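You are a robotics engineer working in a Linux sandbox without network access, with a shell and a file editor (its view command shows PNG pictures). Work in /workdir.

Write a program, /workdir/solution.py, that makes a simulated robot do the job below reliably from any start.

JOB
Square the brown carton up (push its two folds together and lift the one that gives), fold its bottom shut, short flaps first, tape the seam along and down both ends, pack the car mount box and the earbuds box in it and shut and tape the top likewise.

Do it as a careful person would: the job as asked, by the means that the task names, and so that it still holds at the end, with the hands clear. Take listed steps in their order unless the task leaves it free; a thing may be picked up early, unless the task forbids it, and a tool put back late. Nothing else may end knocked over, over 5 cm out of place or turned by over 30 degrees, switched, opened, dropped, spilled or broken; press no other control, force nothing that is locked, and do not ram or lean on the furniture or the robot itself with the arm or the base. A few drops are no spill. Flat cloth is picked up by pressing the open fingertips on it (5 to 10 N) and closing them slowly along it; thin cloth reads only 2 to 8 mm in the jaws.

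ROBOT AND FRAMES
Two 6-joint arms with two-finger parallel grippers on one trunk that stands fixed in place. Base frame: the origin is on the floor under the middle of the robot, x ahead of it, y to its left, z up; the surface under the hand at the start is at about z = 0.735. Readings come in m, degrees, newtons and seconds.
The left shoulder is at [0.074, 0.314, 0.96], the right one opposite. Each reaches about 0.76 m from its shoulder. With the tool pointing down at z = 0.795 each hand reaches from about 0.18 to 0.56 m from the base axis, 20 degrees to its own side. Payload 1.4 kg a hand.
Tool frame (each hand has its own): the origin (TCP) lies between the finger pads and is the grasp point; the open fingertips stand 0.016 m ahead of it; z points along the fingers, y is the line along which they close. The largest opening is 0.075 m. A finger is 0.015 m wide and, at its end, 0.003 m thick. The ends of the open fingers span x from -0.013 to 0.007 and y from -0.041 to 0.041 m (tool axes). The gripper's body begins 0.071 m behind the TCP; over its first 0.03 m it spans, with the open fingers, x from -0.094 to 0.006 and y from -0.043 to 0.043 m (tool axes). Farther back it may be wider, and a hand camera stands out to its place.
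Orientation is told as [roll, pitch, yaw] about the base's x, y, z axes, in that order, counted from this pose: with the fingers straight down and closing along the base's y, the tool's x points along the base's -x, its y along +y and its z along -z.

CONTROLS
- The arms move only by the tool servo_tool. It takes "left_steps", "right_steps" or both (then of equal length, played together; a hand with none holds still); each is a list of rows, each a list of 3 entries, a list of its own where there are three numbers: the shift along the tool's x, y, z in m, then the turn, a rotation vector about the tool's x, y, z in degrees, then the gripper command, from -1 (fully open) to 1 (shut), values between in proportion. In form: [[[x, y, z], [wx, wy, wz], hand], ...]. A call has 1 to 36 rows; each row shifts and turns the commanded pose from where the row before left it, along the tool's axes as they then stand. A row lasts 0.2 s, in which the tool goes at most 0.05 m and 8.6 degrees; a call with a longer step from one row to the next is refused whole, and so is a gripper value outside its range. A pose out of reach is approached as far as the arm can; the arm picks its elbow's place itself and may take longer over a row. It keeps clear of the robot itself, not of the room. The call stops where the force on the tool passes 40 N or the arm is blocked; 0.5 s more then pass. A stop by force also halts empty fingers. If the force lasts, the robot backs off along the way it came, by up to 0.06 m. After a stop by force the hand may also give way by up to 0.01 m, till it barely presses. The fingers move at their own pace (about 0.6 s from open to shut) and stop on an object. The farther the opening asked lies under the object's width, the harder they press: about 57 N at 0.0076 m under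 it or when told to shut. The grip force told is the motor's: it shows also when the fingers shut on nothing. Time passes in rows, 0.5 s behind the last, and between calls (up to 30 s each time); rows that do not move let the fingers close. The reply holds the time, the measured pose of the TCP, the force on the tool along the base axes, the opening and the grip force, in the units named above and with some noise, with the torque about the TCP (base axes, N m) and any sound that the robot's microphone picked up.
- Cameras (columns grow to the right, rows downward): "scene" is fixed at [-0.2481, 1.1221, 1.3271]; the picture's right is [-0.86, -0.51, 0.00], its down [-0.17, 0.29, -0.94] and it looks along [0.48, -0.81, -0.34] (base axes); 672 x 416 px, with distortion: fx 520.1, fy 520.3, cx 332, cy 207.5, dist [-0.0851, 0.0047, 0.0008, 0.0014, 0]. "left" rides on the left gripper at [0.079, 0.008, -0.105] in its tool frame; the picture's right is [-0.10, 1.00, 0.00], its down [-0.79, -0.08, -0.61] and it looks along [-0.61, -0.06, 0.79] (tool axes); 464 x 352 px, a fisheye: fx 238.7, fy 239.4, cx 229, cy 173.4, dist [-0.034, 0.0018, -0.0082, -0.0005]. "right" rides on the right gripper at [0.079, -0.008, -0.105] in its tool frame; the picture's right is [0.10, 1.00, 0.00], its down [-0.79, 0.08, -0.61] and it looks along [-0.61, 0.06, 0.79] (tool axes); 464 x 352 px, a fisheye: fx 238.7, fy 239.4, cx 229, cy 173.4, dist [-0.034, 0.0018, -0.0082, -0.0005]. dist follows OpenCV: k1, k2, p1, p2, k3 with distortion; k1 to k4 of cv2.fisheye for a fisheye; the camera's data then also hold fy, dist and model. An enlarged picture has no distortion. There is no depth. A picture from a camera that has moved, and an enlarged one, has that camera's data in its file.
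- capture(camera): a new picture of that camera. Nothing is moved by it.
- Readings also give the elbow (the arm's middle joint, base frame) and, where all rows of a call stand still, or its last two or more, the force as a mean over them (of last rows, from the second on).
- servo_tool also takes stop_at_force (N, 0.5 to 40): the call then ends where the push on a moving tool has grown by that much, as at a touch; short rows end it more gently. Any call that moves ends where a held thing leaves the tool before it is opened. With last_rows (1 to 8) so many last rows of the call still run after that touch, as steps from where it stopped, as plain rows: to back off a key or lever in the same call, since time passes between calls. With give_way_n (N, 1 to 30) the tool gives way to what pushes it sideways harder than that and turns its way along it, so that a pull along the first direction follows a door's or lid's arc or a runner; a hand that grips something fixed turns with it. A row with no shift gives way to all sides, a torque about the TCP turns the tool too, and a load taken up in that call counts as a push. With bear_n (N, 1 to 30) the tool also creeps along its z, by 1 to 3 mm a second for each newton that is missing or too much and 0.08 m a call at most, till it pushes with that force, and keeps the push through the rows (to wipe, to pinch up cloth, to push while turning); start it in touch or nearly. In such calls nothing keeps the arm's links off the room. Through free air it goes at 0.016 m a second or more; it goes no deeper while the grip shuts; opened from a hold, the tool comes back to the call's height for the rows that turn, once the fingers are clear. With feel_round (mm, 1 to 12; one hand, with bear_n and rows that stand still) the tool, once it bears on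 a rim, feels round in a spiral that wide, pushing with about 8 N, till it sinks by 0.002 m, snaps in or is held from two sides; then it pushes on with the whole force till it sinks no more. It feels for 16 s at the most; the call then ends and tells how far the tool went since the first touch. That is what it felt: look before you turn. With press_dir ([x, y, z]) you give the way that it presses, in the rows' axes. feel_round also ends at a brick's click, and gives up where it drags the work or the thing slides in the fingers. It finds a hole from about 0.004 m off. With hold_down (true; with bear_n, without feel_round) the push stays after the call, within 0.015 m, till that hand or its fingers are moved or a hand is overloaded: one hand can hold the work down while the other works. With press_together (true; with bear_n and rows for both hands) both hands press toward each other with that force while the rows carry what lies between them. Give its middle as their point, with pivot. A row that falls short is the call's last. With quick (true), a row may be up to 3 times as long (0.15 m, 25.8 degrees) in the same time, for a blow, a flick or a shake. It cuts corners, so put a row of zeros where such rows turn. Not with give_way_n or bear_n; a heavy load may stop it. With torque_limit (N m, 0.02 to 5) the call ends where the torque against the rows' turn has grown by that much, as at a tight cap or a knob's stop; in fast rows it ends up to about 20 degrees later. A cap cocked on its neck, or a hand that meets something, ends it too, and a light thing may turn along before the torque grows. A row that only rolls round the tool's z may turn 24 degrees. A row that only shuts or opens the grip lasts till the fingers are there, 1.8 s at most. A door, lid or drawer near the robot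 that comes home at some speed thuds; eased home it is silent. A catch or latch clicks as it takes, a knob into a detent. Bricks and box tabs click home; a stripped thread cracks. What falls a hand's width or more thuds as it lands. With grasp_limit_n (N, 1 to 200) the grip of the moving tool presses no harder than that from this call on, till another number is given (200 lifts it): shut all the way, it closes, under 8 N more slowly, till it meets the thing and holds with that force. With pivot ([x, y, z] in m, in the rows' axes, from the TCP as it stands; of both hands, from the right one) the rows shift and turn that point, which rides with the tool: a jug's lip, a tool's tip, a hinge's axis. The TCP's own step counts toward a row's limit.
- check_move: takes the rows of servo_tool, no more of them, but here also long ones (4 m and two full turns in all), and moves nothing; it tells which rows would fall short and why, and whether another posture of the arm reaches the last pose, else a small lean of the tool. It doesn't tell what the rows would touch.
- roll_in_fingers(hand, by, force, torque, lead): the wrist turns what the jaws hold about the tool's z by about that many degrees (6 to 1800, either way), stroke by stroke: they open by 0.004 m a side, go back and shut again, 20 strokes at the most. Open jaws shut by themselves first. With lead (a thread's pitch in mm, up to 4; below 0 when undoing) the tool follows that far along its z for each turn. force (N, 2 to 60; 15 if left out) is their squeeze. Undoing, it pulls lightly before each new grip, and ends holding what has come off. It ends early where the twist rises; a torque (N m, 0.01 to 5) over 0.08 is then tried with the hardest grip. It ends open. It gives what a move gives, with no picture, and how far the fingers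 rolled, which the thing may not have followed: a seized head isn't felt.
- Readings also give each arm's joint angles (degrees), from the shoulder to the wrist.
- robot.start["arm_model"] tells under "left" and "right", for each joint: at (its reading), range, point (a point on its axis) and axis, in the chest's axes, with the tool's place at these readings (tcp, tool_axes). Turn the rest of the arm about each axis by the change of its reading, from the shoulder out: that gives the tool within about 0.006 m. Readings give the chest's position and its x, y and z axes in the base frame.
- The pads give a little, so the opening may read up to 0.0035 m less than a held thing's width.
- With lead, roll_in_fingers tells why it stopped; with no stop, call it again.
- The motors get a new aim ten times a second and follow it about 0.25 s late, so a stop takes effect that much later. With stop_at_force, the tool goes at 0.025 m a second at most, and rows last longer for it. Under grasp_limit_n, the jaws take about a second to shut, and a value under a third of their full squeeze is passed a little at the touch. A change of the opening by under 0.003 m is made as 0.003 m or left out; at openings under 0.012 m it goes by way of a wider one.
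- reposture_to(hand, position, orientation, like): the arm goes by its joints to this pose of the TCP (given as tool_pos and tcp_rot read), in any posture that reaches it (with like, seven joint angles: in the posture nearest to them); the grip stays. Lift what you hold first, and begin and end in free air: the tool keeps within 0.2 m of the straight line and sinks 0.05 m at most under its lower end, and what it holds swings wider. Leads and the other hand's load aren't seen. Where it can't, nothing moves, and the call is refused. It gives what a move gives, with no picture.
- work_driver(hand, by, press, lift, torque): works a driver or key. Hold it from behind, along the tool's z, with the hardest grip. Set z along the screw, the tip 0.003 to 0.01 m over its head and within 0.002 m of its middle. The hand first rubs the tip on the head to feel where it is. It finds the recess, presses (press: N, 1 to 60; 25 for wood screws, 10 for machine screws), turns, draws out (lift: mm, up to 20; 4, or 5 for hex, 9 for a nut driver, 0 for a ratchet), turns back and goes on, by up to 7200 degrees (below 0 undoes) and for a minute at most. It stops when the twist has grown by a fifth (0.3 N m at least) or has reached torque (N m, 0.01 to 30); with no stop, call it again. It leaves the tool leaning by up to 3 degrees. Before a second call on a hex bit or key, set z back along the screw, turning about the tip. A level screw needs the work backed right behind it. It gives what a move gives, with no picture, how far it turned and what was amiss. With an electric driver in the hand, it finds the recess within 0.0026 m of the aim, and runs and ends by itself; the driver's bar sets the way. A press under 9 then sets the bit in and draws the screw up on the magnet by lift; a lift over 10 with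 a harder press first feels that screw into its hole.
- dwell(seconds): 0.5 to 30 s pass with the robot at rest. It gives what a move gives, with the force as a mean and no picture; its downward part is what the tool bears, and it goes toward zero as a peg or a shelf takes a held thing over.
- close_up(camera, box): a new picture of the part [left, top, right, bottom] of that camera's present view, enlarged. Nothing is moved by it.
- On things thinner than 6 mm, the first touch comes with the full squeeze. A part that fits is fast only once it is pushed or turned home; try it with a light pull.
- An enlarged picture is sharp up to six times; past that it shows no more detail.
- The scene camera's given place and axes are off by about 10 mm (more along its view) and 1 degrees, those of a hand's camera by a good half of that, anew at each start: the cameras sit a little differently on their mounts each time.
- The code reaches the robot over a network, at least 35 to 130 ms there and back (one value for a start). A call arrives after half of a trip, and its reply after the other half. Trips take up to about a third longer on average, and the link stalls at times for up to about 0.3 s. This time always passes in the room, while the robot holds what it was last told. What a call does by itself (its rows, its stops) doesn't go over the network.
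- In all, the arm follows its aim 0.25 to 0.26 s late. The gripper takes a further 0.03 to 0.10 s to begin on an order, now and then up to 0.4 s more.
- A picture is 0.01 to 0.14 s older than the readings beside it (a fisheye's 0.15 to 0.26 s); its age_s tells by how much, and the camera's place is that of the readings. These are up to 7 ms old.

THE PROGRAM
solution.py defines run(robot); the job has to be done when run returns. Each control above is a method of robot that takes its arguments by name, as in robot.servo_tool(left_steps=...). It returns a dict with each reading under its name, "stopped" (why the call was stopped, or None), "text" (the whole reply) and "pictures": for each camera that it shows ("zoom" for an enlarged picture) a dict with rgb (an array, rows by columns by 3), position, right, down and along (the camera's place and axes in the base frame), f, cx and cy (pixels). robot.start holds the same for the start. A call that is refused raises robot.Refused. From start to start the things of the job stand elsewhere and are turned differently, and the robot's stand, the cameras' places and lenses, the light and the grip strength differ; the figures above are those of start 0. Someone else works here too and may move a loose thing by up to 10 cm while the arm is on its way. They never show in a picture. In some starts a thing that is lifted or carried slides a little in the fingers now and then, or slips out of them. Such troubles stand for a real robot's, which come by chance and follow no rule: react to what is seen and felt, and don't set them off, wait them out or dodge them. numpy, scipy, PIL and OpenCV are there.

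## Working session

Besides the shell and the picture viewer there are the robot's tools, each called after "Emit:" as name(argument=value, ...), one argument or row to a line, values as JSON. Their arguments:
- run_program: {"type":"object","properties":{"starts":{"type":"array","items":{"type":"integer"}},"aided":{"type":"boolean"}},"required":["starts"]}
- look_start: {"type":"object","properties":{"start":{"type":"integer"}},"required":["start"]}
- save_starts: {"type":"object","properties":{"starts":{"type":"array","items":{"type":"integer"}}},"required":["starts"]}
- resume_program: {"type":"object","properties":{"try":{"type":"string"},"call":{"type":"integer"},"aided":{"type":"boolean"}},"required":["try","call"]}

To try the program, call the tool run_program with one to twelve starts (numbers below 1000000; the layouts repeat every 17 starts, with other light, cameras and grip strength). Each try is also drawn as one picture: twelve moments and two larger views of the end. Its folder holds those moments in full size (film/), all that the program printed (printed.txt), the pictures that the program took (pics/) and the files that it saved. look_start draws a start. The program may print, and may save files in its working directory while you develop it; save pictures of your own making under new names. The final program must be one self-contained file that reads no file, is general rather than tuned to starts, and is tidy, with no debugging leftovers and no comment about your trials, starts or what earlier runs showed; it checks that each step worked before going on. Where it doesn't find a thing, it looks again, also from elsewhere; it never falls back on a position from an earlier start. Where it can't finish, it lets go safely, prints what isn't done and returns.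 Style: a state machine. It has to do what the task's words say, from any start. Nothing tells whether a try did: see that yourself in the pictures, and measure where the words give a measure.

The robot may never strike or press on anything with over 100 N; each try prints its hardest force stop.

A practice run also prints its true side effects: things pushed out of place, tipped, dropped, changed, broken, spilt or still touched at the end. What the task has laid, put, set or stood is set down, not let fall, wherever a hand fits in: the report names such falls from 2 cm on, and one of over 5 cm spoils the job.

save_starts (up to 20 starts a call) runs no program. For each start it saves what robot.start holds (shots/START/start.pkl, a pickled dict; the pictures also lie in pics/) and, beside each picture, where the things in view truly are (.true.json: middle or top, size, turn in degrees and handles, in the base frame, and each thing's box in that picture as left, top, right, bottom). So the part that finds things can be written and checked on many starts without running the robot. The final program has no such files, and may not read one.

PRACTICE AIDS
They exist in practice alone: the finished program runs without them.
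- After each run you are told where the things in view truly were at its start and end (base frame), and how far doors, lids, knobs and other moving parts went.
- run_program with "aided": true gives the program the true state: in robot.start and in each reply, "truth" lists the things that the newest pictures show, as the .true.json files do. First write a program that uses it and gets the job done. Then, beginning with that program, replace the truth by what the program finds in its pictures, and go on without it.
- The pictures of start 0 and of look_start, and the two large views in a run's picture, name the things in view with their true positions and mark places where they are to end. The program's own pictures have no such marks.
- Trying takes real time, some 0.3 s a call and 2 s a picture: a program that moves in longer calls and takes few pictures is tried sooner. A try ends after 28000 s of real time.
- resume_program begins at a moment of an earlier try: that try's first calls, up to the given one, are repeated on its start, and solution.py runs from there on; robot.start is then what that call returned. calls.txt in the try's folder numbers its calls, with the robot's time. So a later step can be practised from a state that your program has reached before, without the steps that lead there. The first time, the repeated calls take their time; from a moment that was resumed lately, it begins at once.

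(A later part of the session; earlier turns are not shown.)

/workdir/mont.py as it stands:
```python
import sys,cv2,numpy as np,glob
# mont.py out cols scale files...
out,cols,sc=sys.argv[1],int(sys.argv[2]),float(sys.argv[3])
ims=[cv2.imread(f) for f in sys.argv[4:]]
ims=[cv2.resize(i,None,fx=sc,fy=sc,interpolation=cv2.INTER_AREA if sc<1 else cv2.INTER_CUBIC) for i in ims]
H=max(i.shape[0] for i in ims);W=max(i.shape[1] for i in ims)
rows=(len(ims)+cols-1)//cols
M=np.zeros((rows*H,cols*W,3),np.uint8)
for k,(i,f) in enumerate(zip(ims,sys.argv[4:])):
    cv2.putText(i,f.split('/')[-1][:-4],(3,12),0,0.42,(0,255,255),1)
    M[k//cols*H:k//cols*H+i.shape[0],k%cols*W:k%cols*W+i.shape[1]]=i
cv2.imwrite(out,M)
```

```bash
cd /workdir; cat src/x_lib.py
```

```text
import numpy as np, cv2, time
from scipy.spatial.transform import Rotation as Rot
np.set_printoptions(precision=4, suppress=True, linewidth=200)
R0 = np.diag([-1.0, 1.0, -1.0])
def A(*a): return np.array(a, float)
def rpy(r, p, y): return Rot.from_euler('xyz', [r, p, y], degrees=True).as_matrix() @ R0
def to_rpy(R): return Rot.from_matrix(R @ R0).as_euler('xyz', degrees=True)
def rv(v): return Rot.from_rotvec(np.radians(v)).as_matrix()
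def to_rv(R): return np.degrees(Rot.from_matrix(R).as_rotvec())
def Rz(a): return rv([0,0,a])
def Ry(a): return rv([0,a,0])
def Rx(a): return rv([a,0,0])
def unit(v): return np.asarray(v,float)/np.linalg.norm(v)
class Bot:
    def __init__(s, robot):
        s.r = robot; s.last = robot.start; s.truth = {}
        s.grip = {h: (-1.0 if robot.start[h+'_opening']>0.07 else 1.0) for h in ('left','right')}
        s.cmd = {h: s.pose(h) for h in ('left','right')}
        for L in globals().get('RESUME', []):
            if all(np.allclose(L[h]['tool_pos'], s.pose(h)[0], atol=.002) for h in s.cmd):
                for h in s.cmd: s.cmd[h] = (np.array(L[h]['cmd']), rpy(*L[h]['rot'])); s.grip[h] = L[h]['g']
        s.note(robot.start)
    def note(s, rep):
        if 'left_tool_pos' in rep: s.last = rep
        for t in rep.get('truth', []) or []: s.truth[t['name'].replace('brown carton ','')] = t
        return rep
    def pose(s, h): return np.array(s.last[h+'_tool_pos']), rpy(*s.last[h+'_tcp_rot'])
    def show(s, tag='', hands=('left','right')):
        for h in hands:
            L=s.last
            print(f"{tag} t={L['time_s']} {h[0]} p={L[h+'_tool_pos']} r={L[h+'_tcp_rot']} F={L[h+'_wrist_force']} o={L[h+'_opening']} d={np.round((s.pose(h)[0]-s.cmd[h][0])*1000,1)} q={[round(x) for x in L[h+'_joint angles']]}", L['stopped'] or '')
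    def rows(s, h, path, n):
        p, R = s.cmd[h]; out = []
        for (p1, R1, g) in path:
            out.append([(R.T @ (p1 - p)).tolist(), to_rv(R.T @ R1).tolist(), float(g)])
            p, R = p1, R1
        return out
    def play(s, paths, **kw):
        n = max(len(v) for v in paths.values())
        paths = {h: list(v) + [v[-1]]*(n-len(v)) for h, v in paths.items()}
        for i in range(0, n, 36):
            args = {h+'_steps': s.rows(h, v[i:i+36], 0) for h, v in paths.items()}
            rep = s.note(s.r.servo_tool(**args, **kw))
            for h, v in paths.items():
                e = v[i:i+36][-1]; s.cmd[h] = e[:2]; s.grip[h] = e[2]
            if type(s.r).__name__ != 'Mock':
                open('log.txt','a').write(repr(dict(t=rep['time_s'],text=rep['text'][:0],**{h:dict(cmd=s.cmd[h][0].tolist(),rot=to_rpy(s.cmd[h][1]).tolist(),g=s.grip[h],**{k:rep[h+'_'+k] for k in ('tool_pos','tcp_rot','wrist_force','torque','opening','joint angles')}) for h in s.cmd}))+'\n')
            if rep['stopped']:
                print('STOPPED', rep['stopped'])
                for h in paths: s.cmd[h] = s.pose(h)
                break
        return rep
    def line(s, h, p=None, R=None, g=None, v=0.03, w=7.0, n=None, start=None):
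        p0, Ra = start or s.cmd[h]
        p = p0 if p is None else np.array(p, float); R = Ra if R is None else R
        g = s.grip[h] if g is None else g
        d = to_rv(Ra.T @ R)
        n = n or max(1, int(np.ceil(max(np.linalg.norm(p-p0)/v, np.linalg.norm(d)/w))))
        return [(p0 + (p-p0)*k/n, Ra @ rv(d*k/n), g) for k in range(1, n+1)]
    def go(s, h, p=None, R=None, g=None, v=0.03, w=7.0, n=None, **kw):
        return s.play({h: s.line(h, p, R, g, v, w, n)}, **kw)
    def go2(s, L, Rr, v=0.03, w=7.0, **kw):
        n = max(len(s.line('left', *L, v=v, w=w)), len(s.line('right', *Rr, v=v, w=w)))
        return s.play({'left': s.line('left', *L, n=n), 'right': s.line('right', *Rr, n=n)}, **kw)
    def cap(s, c): return s.note(s.r.capture(camera=c))['pictures'][c]
    def zoom(s, c, box): return s.note(s.r.close_up(camera=c, box=[int(b) for b in box]))['pictures']['zoom']
def project(cam, P):
    P = np.atleast_2d(P) - cam['position']
    x, y, z = P @ cam['right'], P @ cam['down'], P @ cam['along']
    d = cam.get('dist'); fy = cam.get('fy', cam['f'])
    if d is None: a, b = x/z, y/z
    elif cam['model'] == 'fisheye':
        r = np.hypot(x, y) + 1e-12; t = np.arctan2(r, z); t2 = t*t
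        k = t*(1+t2*(d[0]+t2*(d[1]+t2*(d[2]+t2*d[3]))))/r; a, b = x*k, y*k
    else:
        x, y = x/z, y/z; r2 = x*x+y*y; k = 1+r2*(d[0]+r2*(d[1]+r2*d[4]))
        a = x*k+2*d[2]*x*y+d[3]*(r2+2*x*x); b = y*k+d[2]*(r2+2*y*y)+2*d[3]*x*y
    return np.stack([cam['cx']+cam['f']*a, cam['cy']+fy*b], -1)
QLO = A(-148,-88,2,-88,2,-118); QHI = A(173,118,175,88,178,118)
def ik(h, p, R):
    """joint angles (deg) and margin to the limits (deg; negative: out of reach)"""
    sg = 1.0 if h == 'right' else -1.0
    W = p + R @ A(-0.044, 0, -0.1663) - A(0.06, -0.3*sg, 0.96)
    az = np.arctan2(W[1], W[0]); Rl = Rz(-np.degrees(az)) @ R
    z = Rl[:, 2]
    pit = np.arctan2(-z[0], -z[2]); rol = np.arcsin(np.clip(z[1], -1, 1))
    M = (Ry(np.degrees(pit)) @ Rx(np.degrees(rol))).T @ Rl @ R0
    yw = np.degrees(np.arctan2(M[1, 0], M[0, 0]))
    r = np.hypot(W[0], W[1]) - 0.02 + 0.074*np.sin(pit); hz = W[2] + 0.074*np.cos(pit)
    l1, l2, off = 0.264, np.hypot(0.245, 0.06), np.degrees(np.arctan2(0.06, 0.245))
    c = (r*r + hz*hz - l1*l1 - l2*l2) / (2*l1*l2)
    e = np.arccos(np.clip(c, -1, 1))
    q2 = np.degrees(np.arctan2(r, hz) - np.arctan2(l2*np.sin(e), l1 + l2*np.cos(e)))
    q3 = np.degrees(e) + off
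    q = A(sg*np.degrees(az), q2, q3, np.degrees(pit) + 180 - q2 - q3, 90 - sg*np.degrees(rol), -sg*yw)
    m = min((q - QLO).min(), (QHI - q).min(), np.degrees(e) - 12 if c < 1 else -12 - 100*(c - 1))
    return q, m
def st(b, tag='', cam='scene'):
    if cam: b.cap(cam)
    T = b.truth; c = T.get('brown carton')
    ab = lambda n: ''.join(w[0] for w in n.split()[:2]) if not n.startswith('back') else 'k'+n.split()[1][0]
    print(tag, 'carton', c['centre'], c['yaw'], c['tilt'], ' '.join(f"{ab(n)}={t['now']:.0f}" for n, t in sorted(T.items()) if 'now' in t))
def chk(h, p, R):
    q, m = ik(h, np.array(p, float), R)
    if m < 1: print('!! reach', h, np.round(p, 3), to_rpy(R), np.round(q), round(m, 1))
_line = Bot.line
def line2(s, h, *a, **k):
    L = _line(s, h, *a, **k); chk(h, *L[-1][:2]); return L
Bot.line = line2
def frame(z, x=None, y=None):
    z = unit(z)
    if x is not None:
        x = unit(np.array(x, float) - z*np.dot(x, z)); y = np.cross(z, x)
    else:
        y = unit(np.array(y, float) - z*np.dot(y, z)); x = np.cross(y, z)
    return np.stack([x, y, z], 1)
def tip(p, R): return np.array(p, float) - 0.016*R[:, 2], R
def fk(h, q):
    sg = 1.0 if h == 'right' else -1.0
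    B = Rz(sg*q[0]); p = A(0.06, -0.3*sg, 0.96) + B @ A(0.02, 0, 0)
    M = B @ Ry(q[1]); p = p + M @ A(0, 0, 0.264)
    M = M @ Ry(q[2]-90); p = p + M @ A(0.245, 0, 0.06)
    M = M @ Ry(q[3]-90); p = p + M @ A(0, 0, -0.074)
    M = M @ Rx(-sg*(q[4]-90)) @ Rz(-sg*q[5]) @ R0
    return p + M @ A(0.044, 0, 0.1663), M
def jline(b, h, p, R, g=None, n=None, v=0.04, w=7.5):
    chk(h, p, R)
    q0, q1 = ik(h, *b.cmd[h])[0], ik(h, np.array(p), R)[0]; g = b.grip[h] if g is None else g
    P = [fk(h, q0 + (q1-q0)*k/20) for k in range(21)]
    m = max(max(np.linalg.norm(a[0]-c[0])/v, np.linalg.norm(to_rv(a[1].T @ c[1]))/w) for a, c in zip(P, P[1:]))*20
    n = n or max(1, int(np.ceil(m)))
    return [(*fk(h, q0 + (q1-q0)*k/n), g) for k in range(1, n)] + [(np.array(p, float), R, g)]
def jgo(b, **t):
    n = max(len(jline(b, h, *a)) for h, a in t.items())
    return b.play({h: jline(b, h, *(list(a)+[None])[:3], n=n) for h, a in t.items()})
def via(b, v=0.03, w=7.0, **t):
    """t: hand -> list of (p,R,g) waypoints; equal counts"""
    out = {h: [] for h in t}; cur = {h: b.cmd[h] for h in t}
    for k in range(len(next(iter(t.values())))):
        n = max(len(_line(b, h, *t[h][k], v=v, w=w, start=cur[h])) for h in t)
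        for h in t: out[h] += b.line(h, *t[h][k], n=n, start=cur[h]); cur[h] = t[h][k][:2]
    return b.play(out)
def box_pose(b):
    """centre, axes (x left->right, y toward top, z front->back), wall angle, from the newest truth"""
    if type(b.r).__name__ == 'Mock':
        p, R = b.r.body('carton'); a = b.r.d.joint('right wall').qpos[0]
        return p + R @ A(0.075*np.cos(a), 0, 0.075*np.sin(a)), R, np.degrees(a)
    T = {t['name'].replace('brown carton ', ''): t for t in b.last['truth']}
    a = next((T[k]['now'] if k != 'back wall' else 180-T[k]['now'] for k in ('right wall','left wall','back wall') if k in T), 90)
    d = 0.0765*A(np.cos(np.radians(a)), 0, np.sin(np.radians(a)))
    mid = {'front': -d, 'back': d, 'left': A(-.112,0,0), 'right': A(.112,0,0)}
    M, P = [mid['front']], [T['brown carton']['centre']]
    for w, c in mid.items():
        if w+' wall' in T: M.append(c); P.append(T[w+' wall']['centre'])
        for e, sg in (('top', 1), ('bottom', -1)):
            if f'{w} {e} flap' in T: M.append(c + A(0, sg*(.051 if w in ('front','back') else .047), 0)); P.append(T[f'{w} {e} flap']['pivot'])
    M, P = np.array(M), np.array(P)
    R = Rot.align_vectors(P-P.mean(0), M-M.mean(0))[0].as_matrix()
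    return P.mean(0) - R @ M.mean(0), R, a
def st(b, tag='', cam='scene'):
    if cam: b.cap(cam)
    c, R, a = box_pose(b); T = {t['name'].replace('brown carton ', ''): t for t in b.last['truth']}
    ab = lambda n: ''.join(w[0] for w in n.split()[:2]) if not n.startswith('back') else 'k'+n.split()[1][0]
    print(tag, 't=%.0f' % b.last['time_s'], 'c', c.round(3), 'x', R[:,0].round(2), 'top', R[:,1].round(2), 'wall %.0f' % a, ' '.join(f"{ab(n)}={t['now']:.0f}" for n, t in sorted(T.items()) if 'flap' in n and abs(t['now']) > .9))
    return c, R, a
def clamp_pose(c, th, sg, gap, ga=30):
    cc = Ry(th+212) @ A(0,0,1)*sg; R = frame(A(0,-sg,0), y=cc) @ Ry(-ga)
    return tip(c + A(0, sg*gap, 0), R)
def gun_pose(b):
    t = b.truth['red tape gun']; return np.array(t['handles'][0]), t
def look_pose(target, R, d=0.2, off=15):
    """TCP pose from which the hand camera has target at distance d, off degrees from tool z toward the fingers"""
    o = np.radians(off); return np.array(target) - R @ A(0.079 - d*np.sin(o), 0, -0.105 + d*np.cos(o)), R
def zoom_at(b, cam, P, half=60):
    c = b.cap(cam); u, v = project(c, P)[0]; H, W = c['rgb'].shape[:2]
    u = np.clip(u, half, W-half); v = np.clip(v, half, H-half)
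    return b.zoom(cam, [u-half, v-half, u+half, v+half])
ROLLER = A(.2235,-.034,0)
def gun_frame(t, psi, tilt=0):
    t = unit(t); d = A(0,0,-1); ca, sa = np.cos(np.radians(psi)), np.sin(np.radians(psi))
    X = d*ca - t*sa; Y = -t*ca - d*sa
    return rv(t*tilt) @ np.stack([X, Y, np.cross(X, Y)], 1)
def gun_tcp(P, G, gx=.03, T=np.diag([-1.,1,-1])): return np.array(P) + G @ (A(gx,0,0) - ROLLER), G @ T
BODY=np.array([(x,y,z) for x in(-.094,.006) for y in(-.043,.043) for z in(-.071,-.09)]+[(-.044+.031*np.cos(a),.031*np.sin(a),z) for a in np.arange(8)*np.pi/4 for z in(-.1,-.2)]+[(.087+x,y,-.116+z) for x in(-.016,.016) for y in(-.022,.022) for z in(-.016,.016)]+[(-.088,y,-.06) for y in (-.068,.068)])
def margin(h,p,R):
    q,mm=ik(h,p,R);B=p+BODY@R.T
    return min(mm,np.hypot(np.maximum(B[:,0]-.15,0),np.maximum(B[:,2]-.87,0)).min()*1000-10,(B[:,2].min()-.745)*1000)
def flap_pinch(c,th,phi,be,sg,yaw=0,w=0,r=.048):
    M=Rz(yaw)@Ry(th); s=np.radians(phi); f=M@A(-np.cos(s),0,-np.sin(s)); m=M@A(-np.sin(s),0,np.cos(s)); b=np.radians(be)
    return c+M@A(-.051,w,.0765)+f*r, frame(-f*np.cos(b)+M[:,1]*np.sin(b),y=m*sg)
def tipped(x,y,th): return A(x,y,.741+.127*np.sin(np.radians(th))+.078*np.cos(np.radians(th)))
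STIFF=A(80,80,80,11,11,11)
def bear(h,p,R,F,at=A(0,0,.016),more=()):
    """command under which the tool stands at (p,R) while it pushes with F at the point at (tool axes)"""
    q=ik(h,p,R)[0]; tau=np.zeros(6)
    for f,pt in ((F,at),*more):
        for i in range(6):
            p1,R1=fk(h,q+np.eye(6)[i]*.1); p0,R0_=fk(h,q); tau[i]+=(p1+R1@pt-p0-R0_@pt)@f/np.radians(.1)
    return fk(h,q+np.degrees(tau/STIFF))
```

```bash
cd /workdir; cat src/e4.py; echo ------; cat src/e13.py; echo ------; cat src/e14.py; echo -----; cat src/e15.py; echo -----; cat src/e16.py; echo -----; cat src/e17.py
```

```text
def square(b):
    RL=rpy(-35,0,0); RR=rpy(22,0,0)
    x=0.435; yl,yr=0.102,-0.272
    via(b,left=[(*tip(A(x,yl+.025,.83),RL),1),(*tip(A(x,yl+.025,.76),RL),1)],right=[(*tip(A(x,yr-.025,.83),RR),1),(*tip(A(x,yr-.025,.76),RR),1)])
    via(b,v=.01,left=[(*tip(A(x,yl+.025,.735),RL),1),(*tip(A(x,yl-.015,.735),RL),1),(*tip(A(x,yl-.025,.735),RL),1)],right=[(*tip(A(x,yr-.025,.735),RR),1),(*tip(A(x,yr+.02,.737),RR),1),(*tip(A(x,yr+.05,.78),RR),1)])
    for k in range(1,9):
        b.go2((*tip(A(x,yl-.025-.006*k,.735),RL),1),(*tip(A(x,yr+.05+.015*k,.78+.008*k),RR),1),v=.008)
        d=np.linalg.norm(b.pose('left')[0]-b.pose('right')[0]); b.show('k%d d=%.3f'%(k,d),['right'])
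        if d<0.35: break
    c,R,a=st(b,'popped')
    B=c+R@A(.112-.0765*np.cos(np.radians(a)),0,-.0765*np.sin(np.radians(a)))
    for top in (90,100,115):
        def P(a): t=np.radians(a); return A(x,B[1]-.13*np.cos(t)-.002,.743+.13*np.sin(t))
        RR=rpy(30,-5,0)
        via(b,v=.015,left=[(*tip(A(x,B[1]+.222,.736),rpy(-35-max(0,top-95),0,0)),1)]*2,right=[(*tip(P(top-15),RR),1),(*tip(P(top),RR),1)]); st(b,'push')
        b.go('right',*tip(P(top)+A(0,-.05,0),RR)); c,R,a=st(b,'rel')
        if a>87: break
def flip(b,th0,th1,z1,zc=.90):
    c,R,a=box_pose(b); S=(('left',1),('right',-1))
    g=lambda th:30+max(0,15-th)*1.0
    jgo(b,**{h:(*clamp_pose(c+A(0,0,.05),th0,sg,.18,g(th0)),-1) for h,sg in S})
    via(b,**{h:[(*clamp_pose(c,th0,sg,.14,g(th0)),-1)] for h,sg in S})
    via(b,v=.008,**{h:[(*clamp_pose(c,th0,sg,.088,g(th0)),-1)] for h,sg in S}); b.show('clamp'); st(b,'clamp')
    W={h:[] for h,_ in S}
    for k in np.linspace(0,1,7)[1:]:
        th=th0+(th1-th0)*k; cc=A(.43,0,0)*k+c*(1-k); cc[2]=.741+.127*abs(np.sin(np.radians(th)))+.079*abs(np.cos(np.radians(th)))+.015
        for h,sg in S: W[h].append((*clamp_pose(cc,th,sg,.088,g(th)),-1))
    via(b,v=.02,w=5,**W); st(b,'turned')
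    cc[2]=z1-.012
    via(b,v=.008,**{h:[(*clamp_pose(cc,th,sg,.088,g(th)),-1),(*clamp_pose(cc,th,sg,.14,g(th)),-1)] for h,sg in S}); st(b,'set')
def run(robot):
    b = Bot(robot)
    square(b)
    via(b,left=[(*tip(A(.42,.19,.85),rpy(-35,0,0)),1)],right=[(*tip(A(.42,-.2,.88),rpy(30,0,0)),1)]); st(b)
    flip(b,0,90,.868)
    c,R,a=box_pose(b); S=(('left',1),('right',-1)); u=-R[:,0]; u[2]=0; u=unit(u); up=A(0,0,1)
    def P(sg,a,r=.055):
        t=np.radians(a); ga=np.radians(55-max(0,a-30)*.3)
        Rr=frame(-sg*u*np.sin(ga)-up*np.cos(ga),x=sg*u)
        return (*tip(c+sg*u*(.112-r*np.sin(t)+.004*np.cos(t))+up*(.047+r*np.cos(t)+.004*np.sin(t)),Rr),1)
    jgo(b,**{h:(P(sg,-20)[0]+sg*u*.03,*P(sg,-20)[1:]) for h,sg in S})
    for top in (45,90,130):
        via(b,v=.015,**{h:[P(sg,a) for a in np.arange(-15,top+1,15)]+[P(sg,top)] for h,sg in S}); b.show(); st(b,'push%d'%top)
        via(b,**{h:[P(sg,a) for a in np.arange(top,-20,-30)]+[P(sg,-20)] for h,sg in S}); st(b,'rel')
    robot.dwell(seconds=4); st(b,'later')
------
S=(('left',1),('right',-1)); UP=A(0,0,1)
def shortP(c,R,sg,ang,r=.05,roll=30,pit=-28):
    u=unit(-R[:,0]*[1,1,0]); n=u*sg
    t=np.radians(ang); H=c+sg*u*.112+UP*.047
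    return (*tip(H+n*(-r*np.sin(t)+.004*np.cos(t))+UP*(r*np.cos(t)+.004*np.sin(t)),rv(np.cross(u,UP)*-sg*roll)@rpy(0,pit,0)),1)
def overbend(b,hold):
    c,R,a=box_pose(b); f=c-R@A(.0765*np.cos(np.radians(a)),0,.0765*np.sin(np.radians(a)))
    P=lambda t,d:(*tip(f+R@A(.03+.153*np.cos(np.radians(t)),0,.153*np.sin(np.radians(t))+d),rpy(15,-12,0)),1)
    jgo(b,right=(A(.36,-.22,.99),rpy(0,-30,0),1),left=(A(.35,.40,.98),rpy(0,-10,0),-1))
    via(b,right=[P(a,.04)]); via(b,v=.012,right=[P(a,-.01),P(100,-.012),P(115,-.012),P(135,-.018)]); b.show('',['right']); st(b,'bent')
    b.r.dwell(seconds=hold)
    via(b,v=.008,right=[P(115,0),P(100,.004),P(90,.02),P(90,.06)]); st(b,'rel'); b.r.dwell(seconds=3); st(b,'later')
def flip(b):
    c,R,a=box_pose(b); yaw=np.degrees(np.arctan2(R[1,1],R[0,1]))
    p,Rr=flap_pinch(c,0,-22,30,-1,yaw)
    jgo(b,right=(p-Rr[:,2]*.06+A(0,0,.05),Rr,-1))
    via(b,right=[(p-Rr[:,2]*.06+A(0,0,-.02),Rr,-1)])
    via(b,v=.015,right=[(p+A(0,0,-.012),Rr,-1),(p,Rr,-1)])
    b.go('right',g=1,n=5); st(b,'shut')
    def W(th,foot,ph,dz,g):
        t=np.radians(th); return (*flap_pinch(tipped(foot-.127*np.cos(t)+.0765*np.sin(t),c[1] if th<46 else -.03,th)+UP*dz,th,ph,40,-1,yaw),g)
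    via(b,v=.015,w=4,right=[W(20,.52,-18,0,1),W(45,.43,-15,.01,1),W(50,.35,-15,.012,1)]); st(b,'hang')
    via(b,v=.015,w=4,right=[W(50,.35,-15,-.012,1),W(72,.35,-5,-.01,1)]); st(b,'72')
    b.go('right',g=.45,n=3); st(b,'loose')
    via(b,v=.01,w=4,right=[W(82,.35,5,0,.45),W(92,.35,12,0,.45)]); st(b,'90')
    p,Rr=b.cmd['right']; b.go('right',p-Rr[:,2]*.08+UP*.01); st(b,'clear')
def run(robot):
    b = Bot(robot); st(b,'s0'); overbend(b,20); flip(b)
    c,R,a=box_pose(b)
    P=lambda sg,ang,r=.05: shortP(c,R,sg,ang,r,roll=35-max(0,ang)*.2,pit=-22)
    jgo(b,right=(A(.42,-.2,1.08),rpy(30,-45,0),1),left=(A(.42,.25,1.05),rpy(-30,-40,0),1))
    jgo(b,**{h:(P(sg,-20)[0]+A(0,sg*.02,0),*P(sg,-20)[1:]) for h,sg in S})
    for top in (45,90,125):
        via(b,v=.015,**{h:[P(sg,x) for x in np.arange(-15,top+1,15)]+[P(sg,top)] for h,sg in S}); b.show(); st(b,'push%d'%top)
        if b.truth['left bottom flap']['now']<15: return
        via(b,**{h:[P(sg,x) for x in np.arange(top,-20,-30)]+[P(sg,-20)] for h,sg in S}); c,R,a=st(b,'rel')
    robot.dwell(seconds=4); st(b,'later')
------
S=(('left',1),('right',-1)); UP=A(0,0,1); T2=np.diag([1.,-1,-1])
def lean(u,sg,be,pit=0):
    w=np.cross(u,UP); return rv(u*-pit)@frame(-sg*u*np.sin(np.radians(be))-UP*np.cos(np.radians(be)),x=sg*u)
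def shortP(c,u,sg,ang,r=.045,d=.004,be=25):
    t=np.radians(ang); n=u*sg
    return (*tip(c+n*.112+UP*.047+n*(-r*np.sin(t)+d*np.cos(t))+UP*(r*np.cos(t)+d*np.sin(t)),lean(u,sg,be,8)),1)
def longP(c,u,sg,ang,y,r=.05,d=.006,be=45):
    t=np.radians(ang); n=np.cross(u,UP)*-sg
    return (*tip(c+n*.0765+UP*.051+u*sg*y+n*(-r*np.sin(t)+d*np.cos(t))+UP*(r*np.cos(t)+d*np.sin(t)),lean(u,sg,be,max(5,20-ang*.2) if sg<0 else 0)),1)
def up(P,dz): return (P[0]+UP*dz,*P[1:])
def run(robot):
    b = Bot(robot); c,R,a=st(b,'s0'); u=unit(-R[:,0]*[1,1,0])
    jgo(b,**{h:up(shortP(c,u,sg,10,be=40),.02) for h,sg in S})
    via(b,v=.015,**{h:[shortP(c,u,sg,x,r=r,d=d,be=be) for x,r,d,be in ((45,.045,.004,35),(70,.05,-.005,30),(100,.055,-.012,22),(135,.06,-.025,14),(165,.06,-.035,8))] for h,sg in S}); b.show(); st(b,'push')
    robot.dwell(seconds=10)
    via(b,**{h:[shortP(c,u,sg,150,r=.055,d=0,be=12)] for h,sg in S})
    via(b,**{h:[shortP(c,u,sg,x,d=d,be=be) for x,d,be in ((100,.01,25),(70,.03,30),(50,.08,40))] for h,sg in S}); c,R,a=st(b,'rel'); u=unit(-R[:,0]*[1,1,0])
    if min(t['now'] for t in b.last['truth'] if t['name'] in ('brown carton left bottom flap','brown carton right bottom flap'))<84: return
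    via(b,**{h:[up(longP(c,u,sg,0,.16,d=-.05),.02),longP(c,u,sg,0,.16,d=.04),longP(c,u,sg,0,.01,d=.035)] for h,sg in S}); b.show(); st(b,'beside')
    via(b,v=.012,**{h:[longP(c,u,sg,x,y,d=d) for x,y,d in ((20,.01,.006),(45,.025,0),(70,.045,-.006),(90,.05,-.02))] for h,sg in S}); b.show(); st(b,'long')
    if min(t['now'] for t in b.last['truth'] if t['name'] in ('brown carton front bottom flap','brown carton back bottom flap'))<60: return
    robot.dwell(seconds=10)
    via(b,**{h:[longP(c,u,sg,x,y,d=d) for x,y,d in ((70,.05,.01),(60,.08,.07))] for h,sg in S}); c,R,a=st(b,'rel'); u=unit(-R[:,0]*[1,1,0])
    P=lambda dz:(*tip(c+u*.05+UP*(.053+dz),lean(u,1,40)),-.2)
    jgo(b,right=(A(.36,-.35,1.0),rpy(0,-15,10),-1))
    via(b,v=.015,left=[P(.06),P(-.025)]); b.show('',['left']); st(b,'held')
    c,t=A(.39,-.47,.77),dict(yaw=10)
    Rg=Rz(t['yaw']); p=c+Rg@A(.03,0,0); R=rpy(0,0,t['yaw'])
    via(b,right=[(p+A(0,0,.09),R,-1)])
    via(b,v=.015,right=[(p+A(0,0,-.006),R,-1)])
    b.go('right',g=1,n=5)
    p2=A(.385,-.505,.77); R=rpy(0,-2,62)
    via(b,v=.02,right=[(p+A(0,0,.05),rpy(0,0,t['yaw']),1),(p2+A(0,0,.05),R,1),(p2+A(0,0,0),R,1)])
    b.go('right',g=-1,n=4); b.go('right',p2+A(0,0,.09)); b.cap('right')
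    c,t=gun_pose(b) if type(robot).__name__!='Mock' else (robot.body('gun')[0],dict(yaw=62))
    Rg=Rz(t['yaw']); p=c+Rg@A(.03,0,0); R=rpy(0,0,t['yaw']-180)
    jgo(b,right=(p+A(0,0,.09),R,-1))
    via(b,v=.015,right=[(p+A(0,0,-.006),R,-1)])
    b.go('right',g=1,n=5)
    via(b,v=.02,right=[(p+A(0,0,.24),Ry(-20)@R,1)])
    c,R,a=box_pose(b)
    jgo(b,right=(*gun_tcp(c+A(0,-.18,.05),gun_frame(A(0,1,0),10,0),T=T2),1)); b.show('gun',['right']); st(b,'ready'); print(b.truth.get('red tape gun'))
-----
S=(('left',1),('right',-1)); UP=A(0,0,1); T2=np.diag([1.,-1,-1])
def lean(u,sg,be,pit=0):
    w=np.cross(u,UP); return rv(u*-pit)@frame(-sg*u*np.sin(np.radians(be))-UP*np.cos(np.radians(be)),x=sg*u)
def longP(c,u,sg,ang,y,r=.055,d=.005,be=45,M=0):
    t=np.radians(ang); n=np.cross(u,UP)*-sg; m=n*np.cos(t)+UP*np.sin(t)
    p,R=tip(c+n*.0765+UP*.051+u*sg*y+r*(-n*np.sin(t)+UP*np.cos(t))+d*m,lean(u,sg,be,max(5,20-ang*.2) if sg<0 else 0))
    return (*bear('left' if sg>0 else 'right',p,R,-m*M/r),1)
def flaps(b): return {t['name'].replace('brown carton ',''):t['now'] for t in b.last['truth'] if 'now' in t}
def run(robot):
    b = Bot(robot); c,R,a=st(b,'s0'); u=unit(-R[:,0]*[1,1,0])
    def ang(h,sg):
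        p,R=b.pose(h); d=p+R[:,2]*.016-c-UP*.051; n=np.cross(u,UP)*-sg; return np.degrees(np.arctan2(.0765-d@n,d[2]))+4
    for k in range(9):
        x={h:min(90,max(15,ang(h,sg)+15)) for h,sg in S}
        via(b,v=.015,**{h:[longP(c,u,sg,x[h],.045*max(0,x[h]-30)/60,r=.06,M=.62+.03*k)] for h,sg in S}); st(b,'long%d %d'%(x['left'],x['right']),None)
        if min(flaps(b).get(n+" bottom flap",90) for n in ("front","back"))>84: break
    b.show()
    f=flaps(b)
    if min(f.get('front bottom flap',90),f.get('back bottom flap',90))<60: return
    robot.dwell(seconds=10)
    via(b,**{h:[longP(c,u,sg,x,y,d=d) for x,y,d in ((70,.05,.01),(60,.08,.07))] for h,sg in S}); c,R,a=st(b,'rel'); u=unit(-R[:,0]*[1,1,0])
    P=lambda dz,F:(*bear('left',*tip(c+u*.05+UP*(.053+dz),lean(u,1,40)),-UP*F),0.)
    jgo(b,right=(A(.36,-.35,1.0),rpy(0,-15,10),-1))
    via(b,v=.015,left=[P(.07,0),P(.03,4),P(0,15)]); b.show('',['left']); st(b,'held')
    c,t=A(.39,-.47,.77),dict(yaw=10)
    Rg=Rz(t['yaw']); p=c+Rg@A(.03,0,0); R=rpy(0,0,t['yaw'])
    via(b,right=[(p+A(0,0,.09),R,-1)])
    via(b,v=.015,right=[(p+A(0,0,-.006),R,-1)])
    b.go('right',g=1,n=5)
    p2=A(.385,-.505,.77); R=rpy(0,-2,62)
    via(b,v=.02,right=[(p+A(0,0,.05),rpy(0,0,t['yaw']),1),(p2+A(0,0,.05),R,1),(p2+A(0,0,0),R,1)])
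    b.go('right',g=-1,n=4); b.go('right',p2+A(0,0,.09)); b.cap('right')
    c,t=gun_pose(b) if type(robot).__name__!='Mock' else (robot.body('gun')[0],dict(yaw=62))
    Rg=Rz(t['yaw']); p=c+Rg@A(.03,0,0); R=rpy(0,0,t['yaw']-180)
    jgo(b,right=(p+A(0,0,.09),R,-1))
    via(b,v=.015,right=[(p+A(0,0,-.006),R,-1)])
    b.go('right',g=1,n=5)
    via(b,v=.02,right=[(p+A(0,0,.24),Ry(-20)@R,1)])
    c,R,a=box_pose(b)
    jgo(b,right=(*gun_tcp(c+A(0,-.18,.05),gun_frame(A(0,1,0),10,0),T=T2),1)); b.show('gun',['right']); st(b,'ready'); print(b.truth.get('red tape gun'))
-----
UP=A(0,0,1); T2=np.diag([1.,-1,-1]); AT=A(.1935,.034,-.018)
def roller(b):
    t={t['name']:t for t in b.last['truth']}.get('red tape gun')
    if not t: return None
    h=np.array(t['handles'][0]); d=np.array(t['centre'])-h; psi=np.degrees(np.arctan2(-d[1],-d[2]))-10.9
    G=gun_frame(A(0,1,0),psi); return (h+G@ROLLER+A(d[0]*2.3,0,0)).round(3),round(psi),t['tilt']
def run(robot):
    b = Bot(robot); c,R,a=st(b,'s0'); u=unit(-R[:,0]*[1,1,0]); e=c-u*.114+UP*.053; print(e,roller(b))
    def G(s,z,psi,Fs=0,Fz=0):
        p,Rr=gun_tcp(e+u*s+UP*z+A(.027,-.004,.019),gun_frame(u,psi),T=T2)
        return (*bear('right',p,Rr,u*Fs-UP*Fz,AT),1)
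    def rep(tag): b.show(tag,['right']); print('   ',roller(b),[t['name'] for t in b.last['truth'] if 'carton' not in t['name'] and 'lead' not in t['name'] and 'plug' not in t['name']])
    via(b,v=.012,right=[G(-.035,-.04,8),G(-.012,-.04,8,4)]); rep('wall')
    via(b,v=.006,right=[G(-.012,.025,8,4,-2)]); rep('up')
    via(b,v=.006,right=[G(.015,.025,10,2,-1),G(.02,.012,12,2,6)]); rep('top')
    via(b,v=.006,right=[G(.06,.012,12,3,6)]); rep('along')
    zoom_at(b,'left',e+u*.02,70); zoom_at(b,'scene',e+u*.05,50)
-----
UP=A(0,0,1); T2=np.diag([1.,-1,-1]); AT=A(.1935,.034,-.018)
def roller(b):
    t={t['name']:t for t in b.last['truth']}.get('red tape gun')
    if not t: return None
    h=np.array(t['handles'][0]); d=np.array(t['centre'])-h; psi=np.degrees(np.arctan2(-d[1],-d[2]))-10.9
    G=gun_frame(A(0,1,0),psi); return (h+G@ROLLER+A(d[0]*2.3,0,0)).round(3),round(psi),t['tilt']
def run(robot):
    b = Bot(robot); c,R,a=st(b,'s0'); u=unit(-R[:,0]*[1,1,0]); e=c-u*.114+UP*.053; print(e,roller(b))
    def G(s,z,psi,Fs=0,Fz=0):
        p,Rr=gun_tcp(e+u*s+UP*z+A(.014,-.004,.019),gun_frame(u,psi),T=T2)
        return (*bear('right',p,Rr,u*Fs-UP*Fz,AT),1)
    def rep(tag): b.show(tag,['right']); print('   ',roller(b),[t['name'] for t in b.last['truth'] if 'carton' not in t['name'] and 'lead' not in t['name'] and 'plug' not in t['name']])
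    def look(tag): rep(tag); st(b,'   ',None); zoom_at(b,'left',e+u*.07,75)
    p,Rr=b.pose('left'); via(b,v=.012,left=[(p+A(0,.02,.06),Rr,-1)])
    jgo(b,left=(*look_pose(e+u*.07,rpy(0,-48,-75),.33,8),-1)); look('left off')
    via(b,v=.006,right=[G(.11,.012,12,3,8)]); look('along')
    via(b,v=.006,w=4,right=[G(.11,.012,-20,0,6)]); look('lean-20')
    via(b,v=.006,w=4,right=[G(.11,.016,-38,0,6)]); look('lean-38')
    via(b,v=.006,w=4,right=[G(.13,.016,-38,3,6)]); look('drag')
    via(b,v=.006,w=4,right=[G(.13,.07,-20,0,0)]); look('lift')
```

```bash
cd /workdir; ls runs/031_start0 runs/031_start0/* | head -100; cat runs/031_start0/printed.txt | head -80; ls v
```

```text
runs/031_start0/calls.txt
runs/031_start0/film.png
runs/031_start0/log.txt
runs/031_start0/printed.txt
runs/031_start0/solution.py

runs/031_start0:
calls.txt
film
film.png
log.txt
pics
printed.txt
solution.py

runs/031_start0/film:
00_221s.png
01_221s.png
02_233s.png
03_233s.png
04_233s.png
05_234s.png
06_234s.png
07_249s.png
08_249s.png
09_249s.png
10_258s.png
11_258s.png

runs/031_start0/pics:
165_zoom.json
165_zoom.png
166_scene.json
166_scene.png
169_left.json
169_left.png
170_zoom.json
170_zoom.png
172_left.json
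172_left.png
173_zoom.json
173_zoom.png
175_left.json
175_left.png
176_zoom.json
176_zoom.png
179_left.json
179_left.png
180_zoom.json
180_zoom.png
182_left.json
182_left.png
183_zoom.json
183_zoom.png
185_left.json
185_left.png
186_zoom.json
186_zoom.png
s0 t=234 c [0.436 0.032 0.867] x [-0.05 -1.   -0.  ] top [-0.  0. -1.] wall 88 kb=90 fb=89 lb=98 rb=97
[ 0.4301 -0.0814  0.9202] (array([0.45 , 0.007, 0.943]), 8, 93)
left off t=236.8 r p=[0.4645, -0.0004, 1.1269] r=[-84.1, -80.1, 83.2] F=[-1.9, -3.5, 1.7] o=0.0218 d=[-0.7  1.2 -0.2] q=[52, 11, 0, 103, -22, 143, -8] 
    (array([0.448, 0.01 , 0.943]), 7, 93) ['car mount box', 'earbuds box', 'red tape gun', 'packing board']
    t=237 c [0.441 0.032 0.867] x [-0.05 -1.   -0.  ] top [-0.  0. -1.] wall 88 kb=90 fb=90 ft=1 lb=98 rb=97
along t=239.7 r p=[0.4549, 0.0351, 1.1284] r=[-82.0, -80.0, 79.1] F=[0.7, -7.4, 3.7] o=0.0218 d=[  6.9 -14.   21.4] q=[57, 17, 0, 95, -19, 150, -8] 
    (array([0.436, 0.046, 0.943]), 7, 92) ['car mount box', 'earbuds box', 'red tape gun', 'packing board']
    t=240 c [0.438 0.032 0.867] x [-0.05 -1.   -0.  ] top [-0.  0. -1.] wall 88 kb=90 fb=90 ft=3 lb=98 rb=96
lean-20 t=245.7 r p=[0.4437, -0.0645, 1.0976] r=[79.3, -72.4, -82.2] F=[0.7, 1.4, 1.6] o=0.0218 d=[ 5.5 18.  34. ] q=[46, -4, 0, 124, -24, 139, 21] 
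    (array([0.424, 0.039, 0.942]), -20, 90) ['car mount box', 'earbuds box', 'red tape gun', 'packing board']
    t=246 c [0.437 0.033 0.867] x [-0.05 -1.   -0.  ] top [ 0.  0. -1.] wall 88 kb=90 fb=90 ft=3 lb=98 rb=96
lean-38 t=248.9 r p=[0.4376, -0.117, 1.0594] r=[81.7, -55.9, -86.2] F=[-0.3, 1.8, 3.1] o=0.0218 d=[ 6.5 15.8 40.5] q=[38, -12, 0, 139, -31, 131, 38] 
    (array([0.422, 0.029, 0.941]), -36, 89) ['car mount box', 'earbuds box', 'red tape gun', 'packing board']
    t=249 c [0.437 0.032 0.867] x [-0.05 -1.   -0.  ] top [-0.  0. -1.] wall 88 kb=90 fb=90 ft=3 lb=98 rb=96
drag t=251.2 r p=[0.4353, -0.0903, 1.056] r=[82.0, -54.3, -84.2] F=[0.1, -1.6, 3.8] o=0.0218 d=[ 3.   7.1 27.8] q=[41, -8, 0, 138, -33, 132, 40] 
    (array([0.418, 0.057, 0.941]), -38, 89) ['car mount box', 'earbuds box', 'red tape gun', 'packing board']
    t=251 c [0.437 0.033 0.867] x [-0.05 -1.   -0.  ] top [-0.  0. -1.] wall 88 kb=90 fb=90 ft=3 lb=98 rb=96
lift t=257.5 r p=[0.4439, -0.0498, 1.1389] r=[67.6, -74.9, -70.7] F=[-1.7, -3.7, -7.0] o=0.0218 d=[ -1.9   3.7 -40.5] q=[48, -3, 0, 110, -8, 140, 21] 
    (array([0.418, 0.041, 0.976]), -16, 88) ['car mount box', 'earbuds box', 'red tape gun', 'packing board']
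    t=258 c [0.437 0.033 0.867] x [-0.05 -1.   -0.  ] top [-0.  0. -1.] wall 88 kb=90 fb=90 ft=2 lb=98 rb=96
a.png
m.png
scenes0.png
scenes1.png
```

View /workdir/start0/pics/000_scene.png

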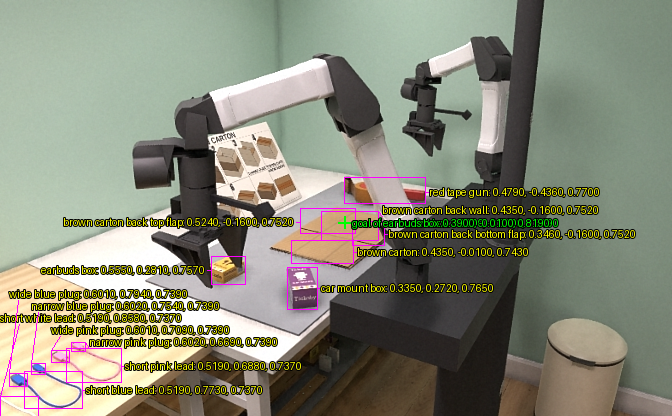

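```bash
cd /workdir; python3 mont.py v/m.png 3 1 runs/031_start0/pics/1{70,73,76,80,83,86}_zoom.png; ls runs/002_start13/pics runs/003_start0/pics runs/004_start15/pics; python3 -c "
from PIL import Image; print(Image.open('v/m.png').size)"
```

```text
runs/002_start13/pics:
000_left.json
000_left.png
000_right.json
000_right.png
000_scene.json
000_scene.png
001_zoom.json
001_zoom.png
002_zoom.json
002_zoom.png

runs/003_start0/pics:
000_left.json
000_left.png
000_right.json
000_right.png
000_scene.json
000_scene.png
003_right.json
003_right.png
004_zoom.json
004_zoom.png
008_right.json
008_right.png
009_zoom.json
009_zoom.png
014_right.json
014_right.png
015_zoom.json
015_zoom.png
020_right.json
020_right.png
021_zoom.json
021_zoom.png

runs/004_start15/pics:
000_left.json
000_left.png
000_right.json
000_right.png
000_scene.json
000_scene.png
001_zoom.json
001_zoom.png
002_zoom.json
002_zoom.png
003_zoom.json
003_zoom.png
(1392, 928)
```

View /workdir/v/m.png

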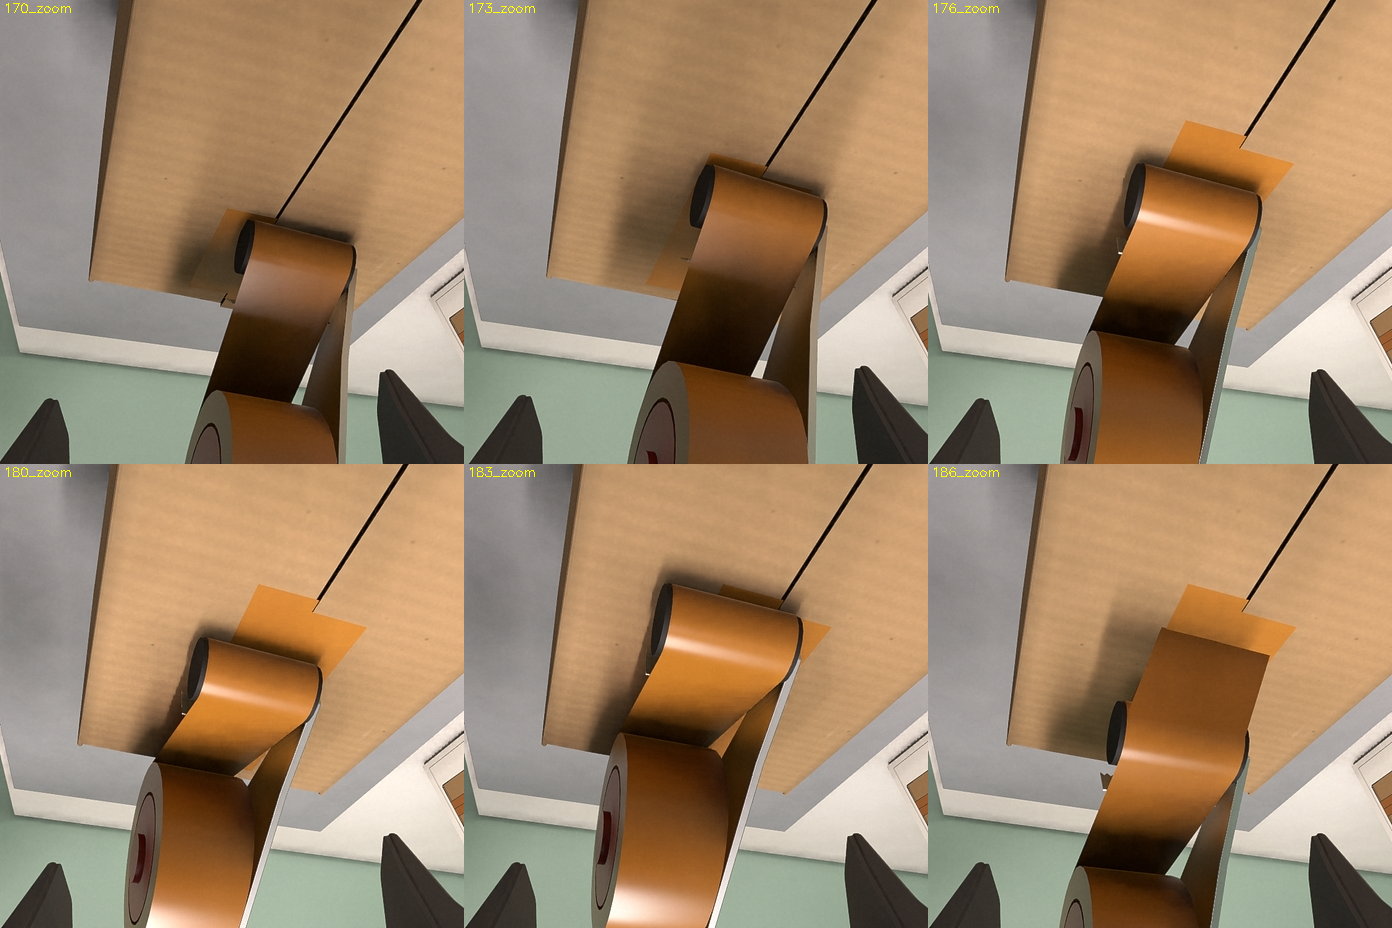

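```bash
cd /workdir; python3 mont.py v/m.png 3 1 runs/002_start13/pics/00{1,2}_zoom.png runs/004_start15/pics/00{1,2,3}_zoom.png runs/003_start0/pics/0{04,09,15,21}_zoom.png; python3 -c "
from PIL import Image; print(Image.open('v/m.png').size)"
```

```text
(2016, 1392)
```

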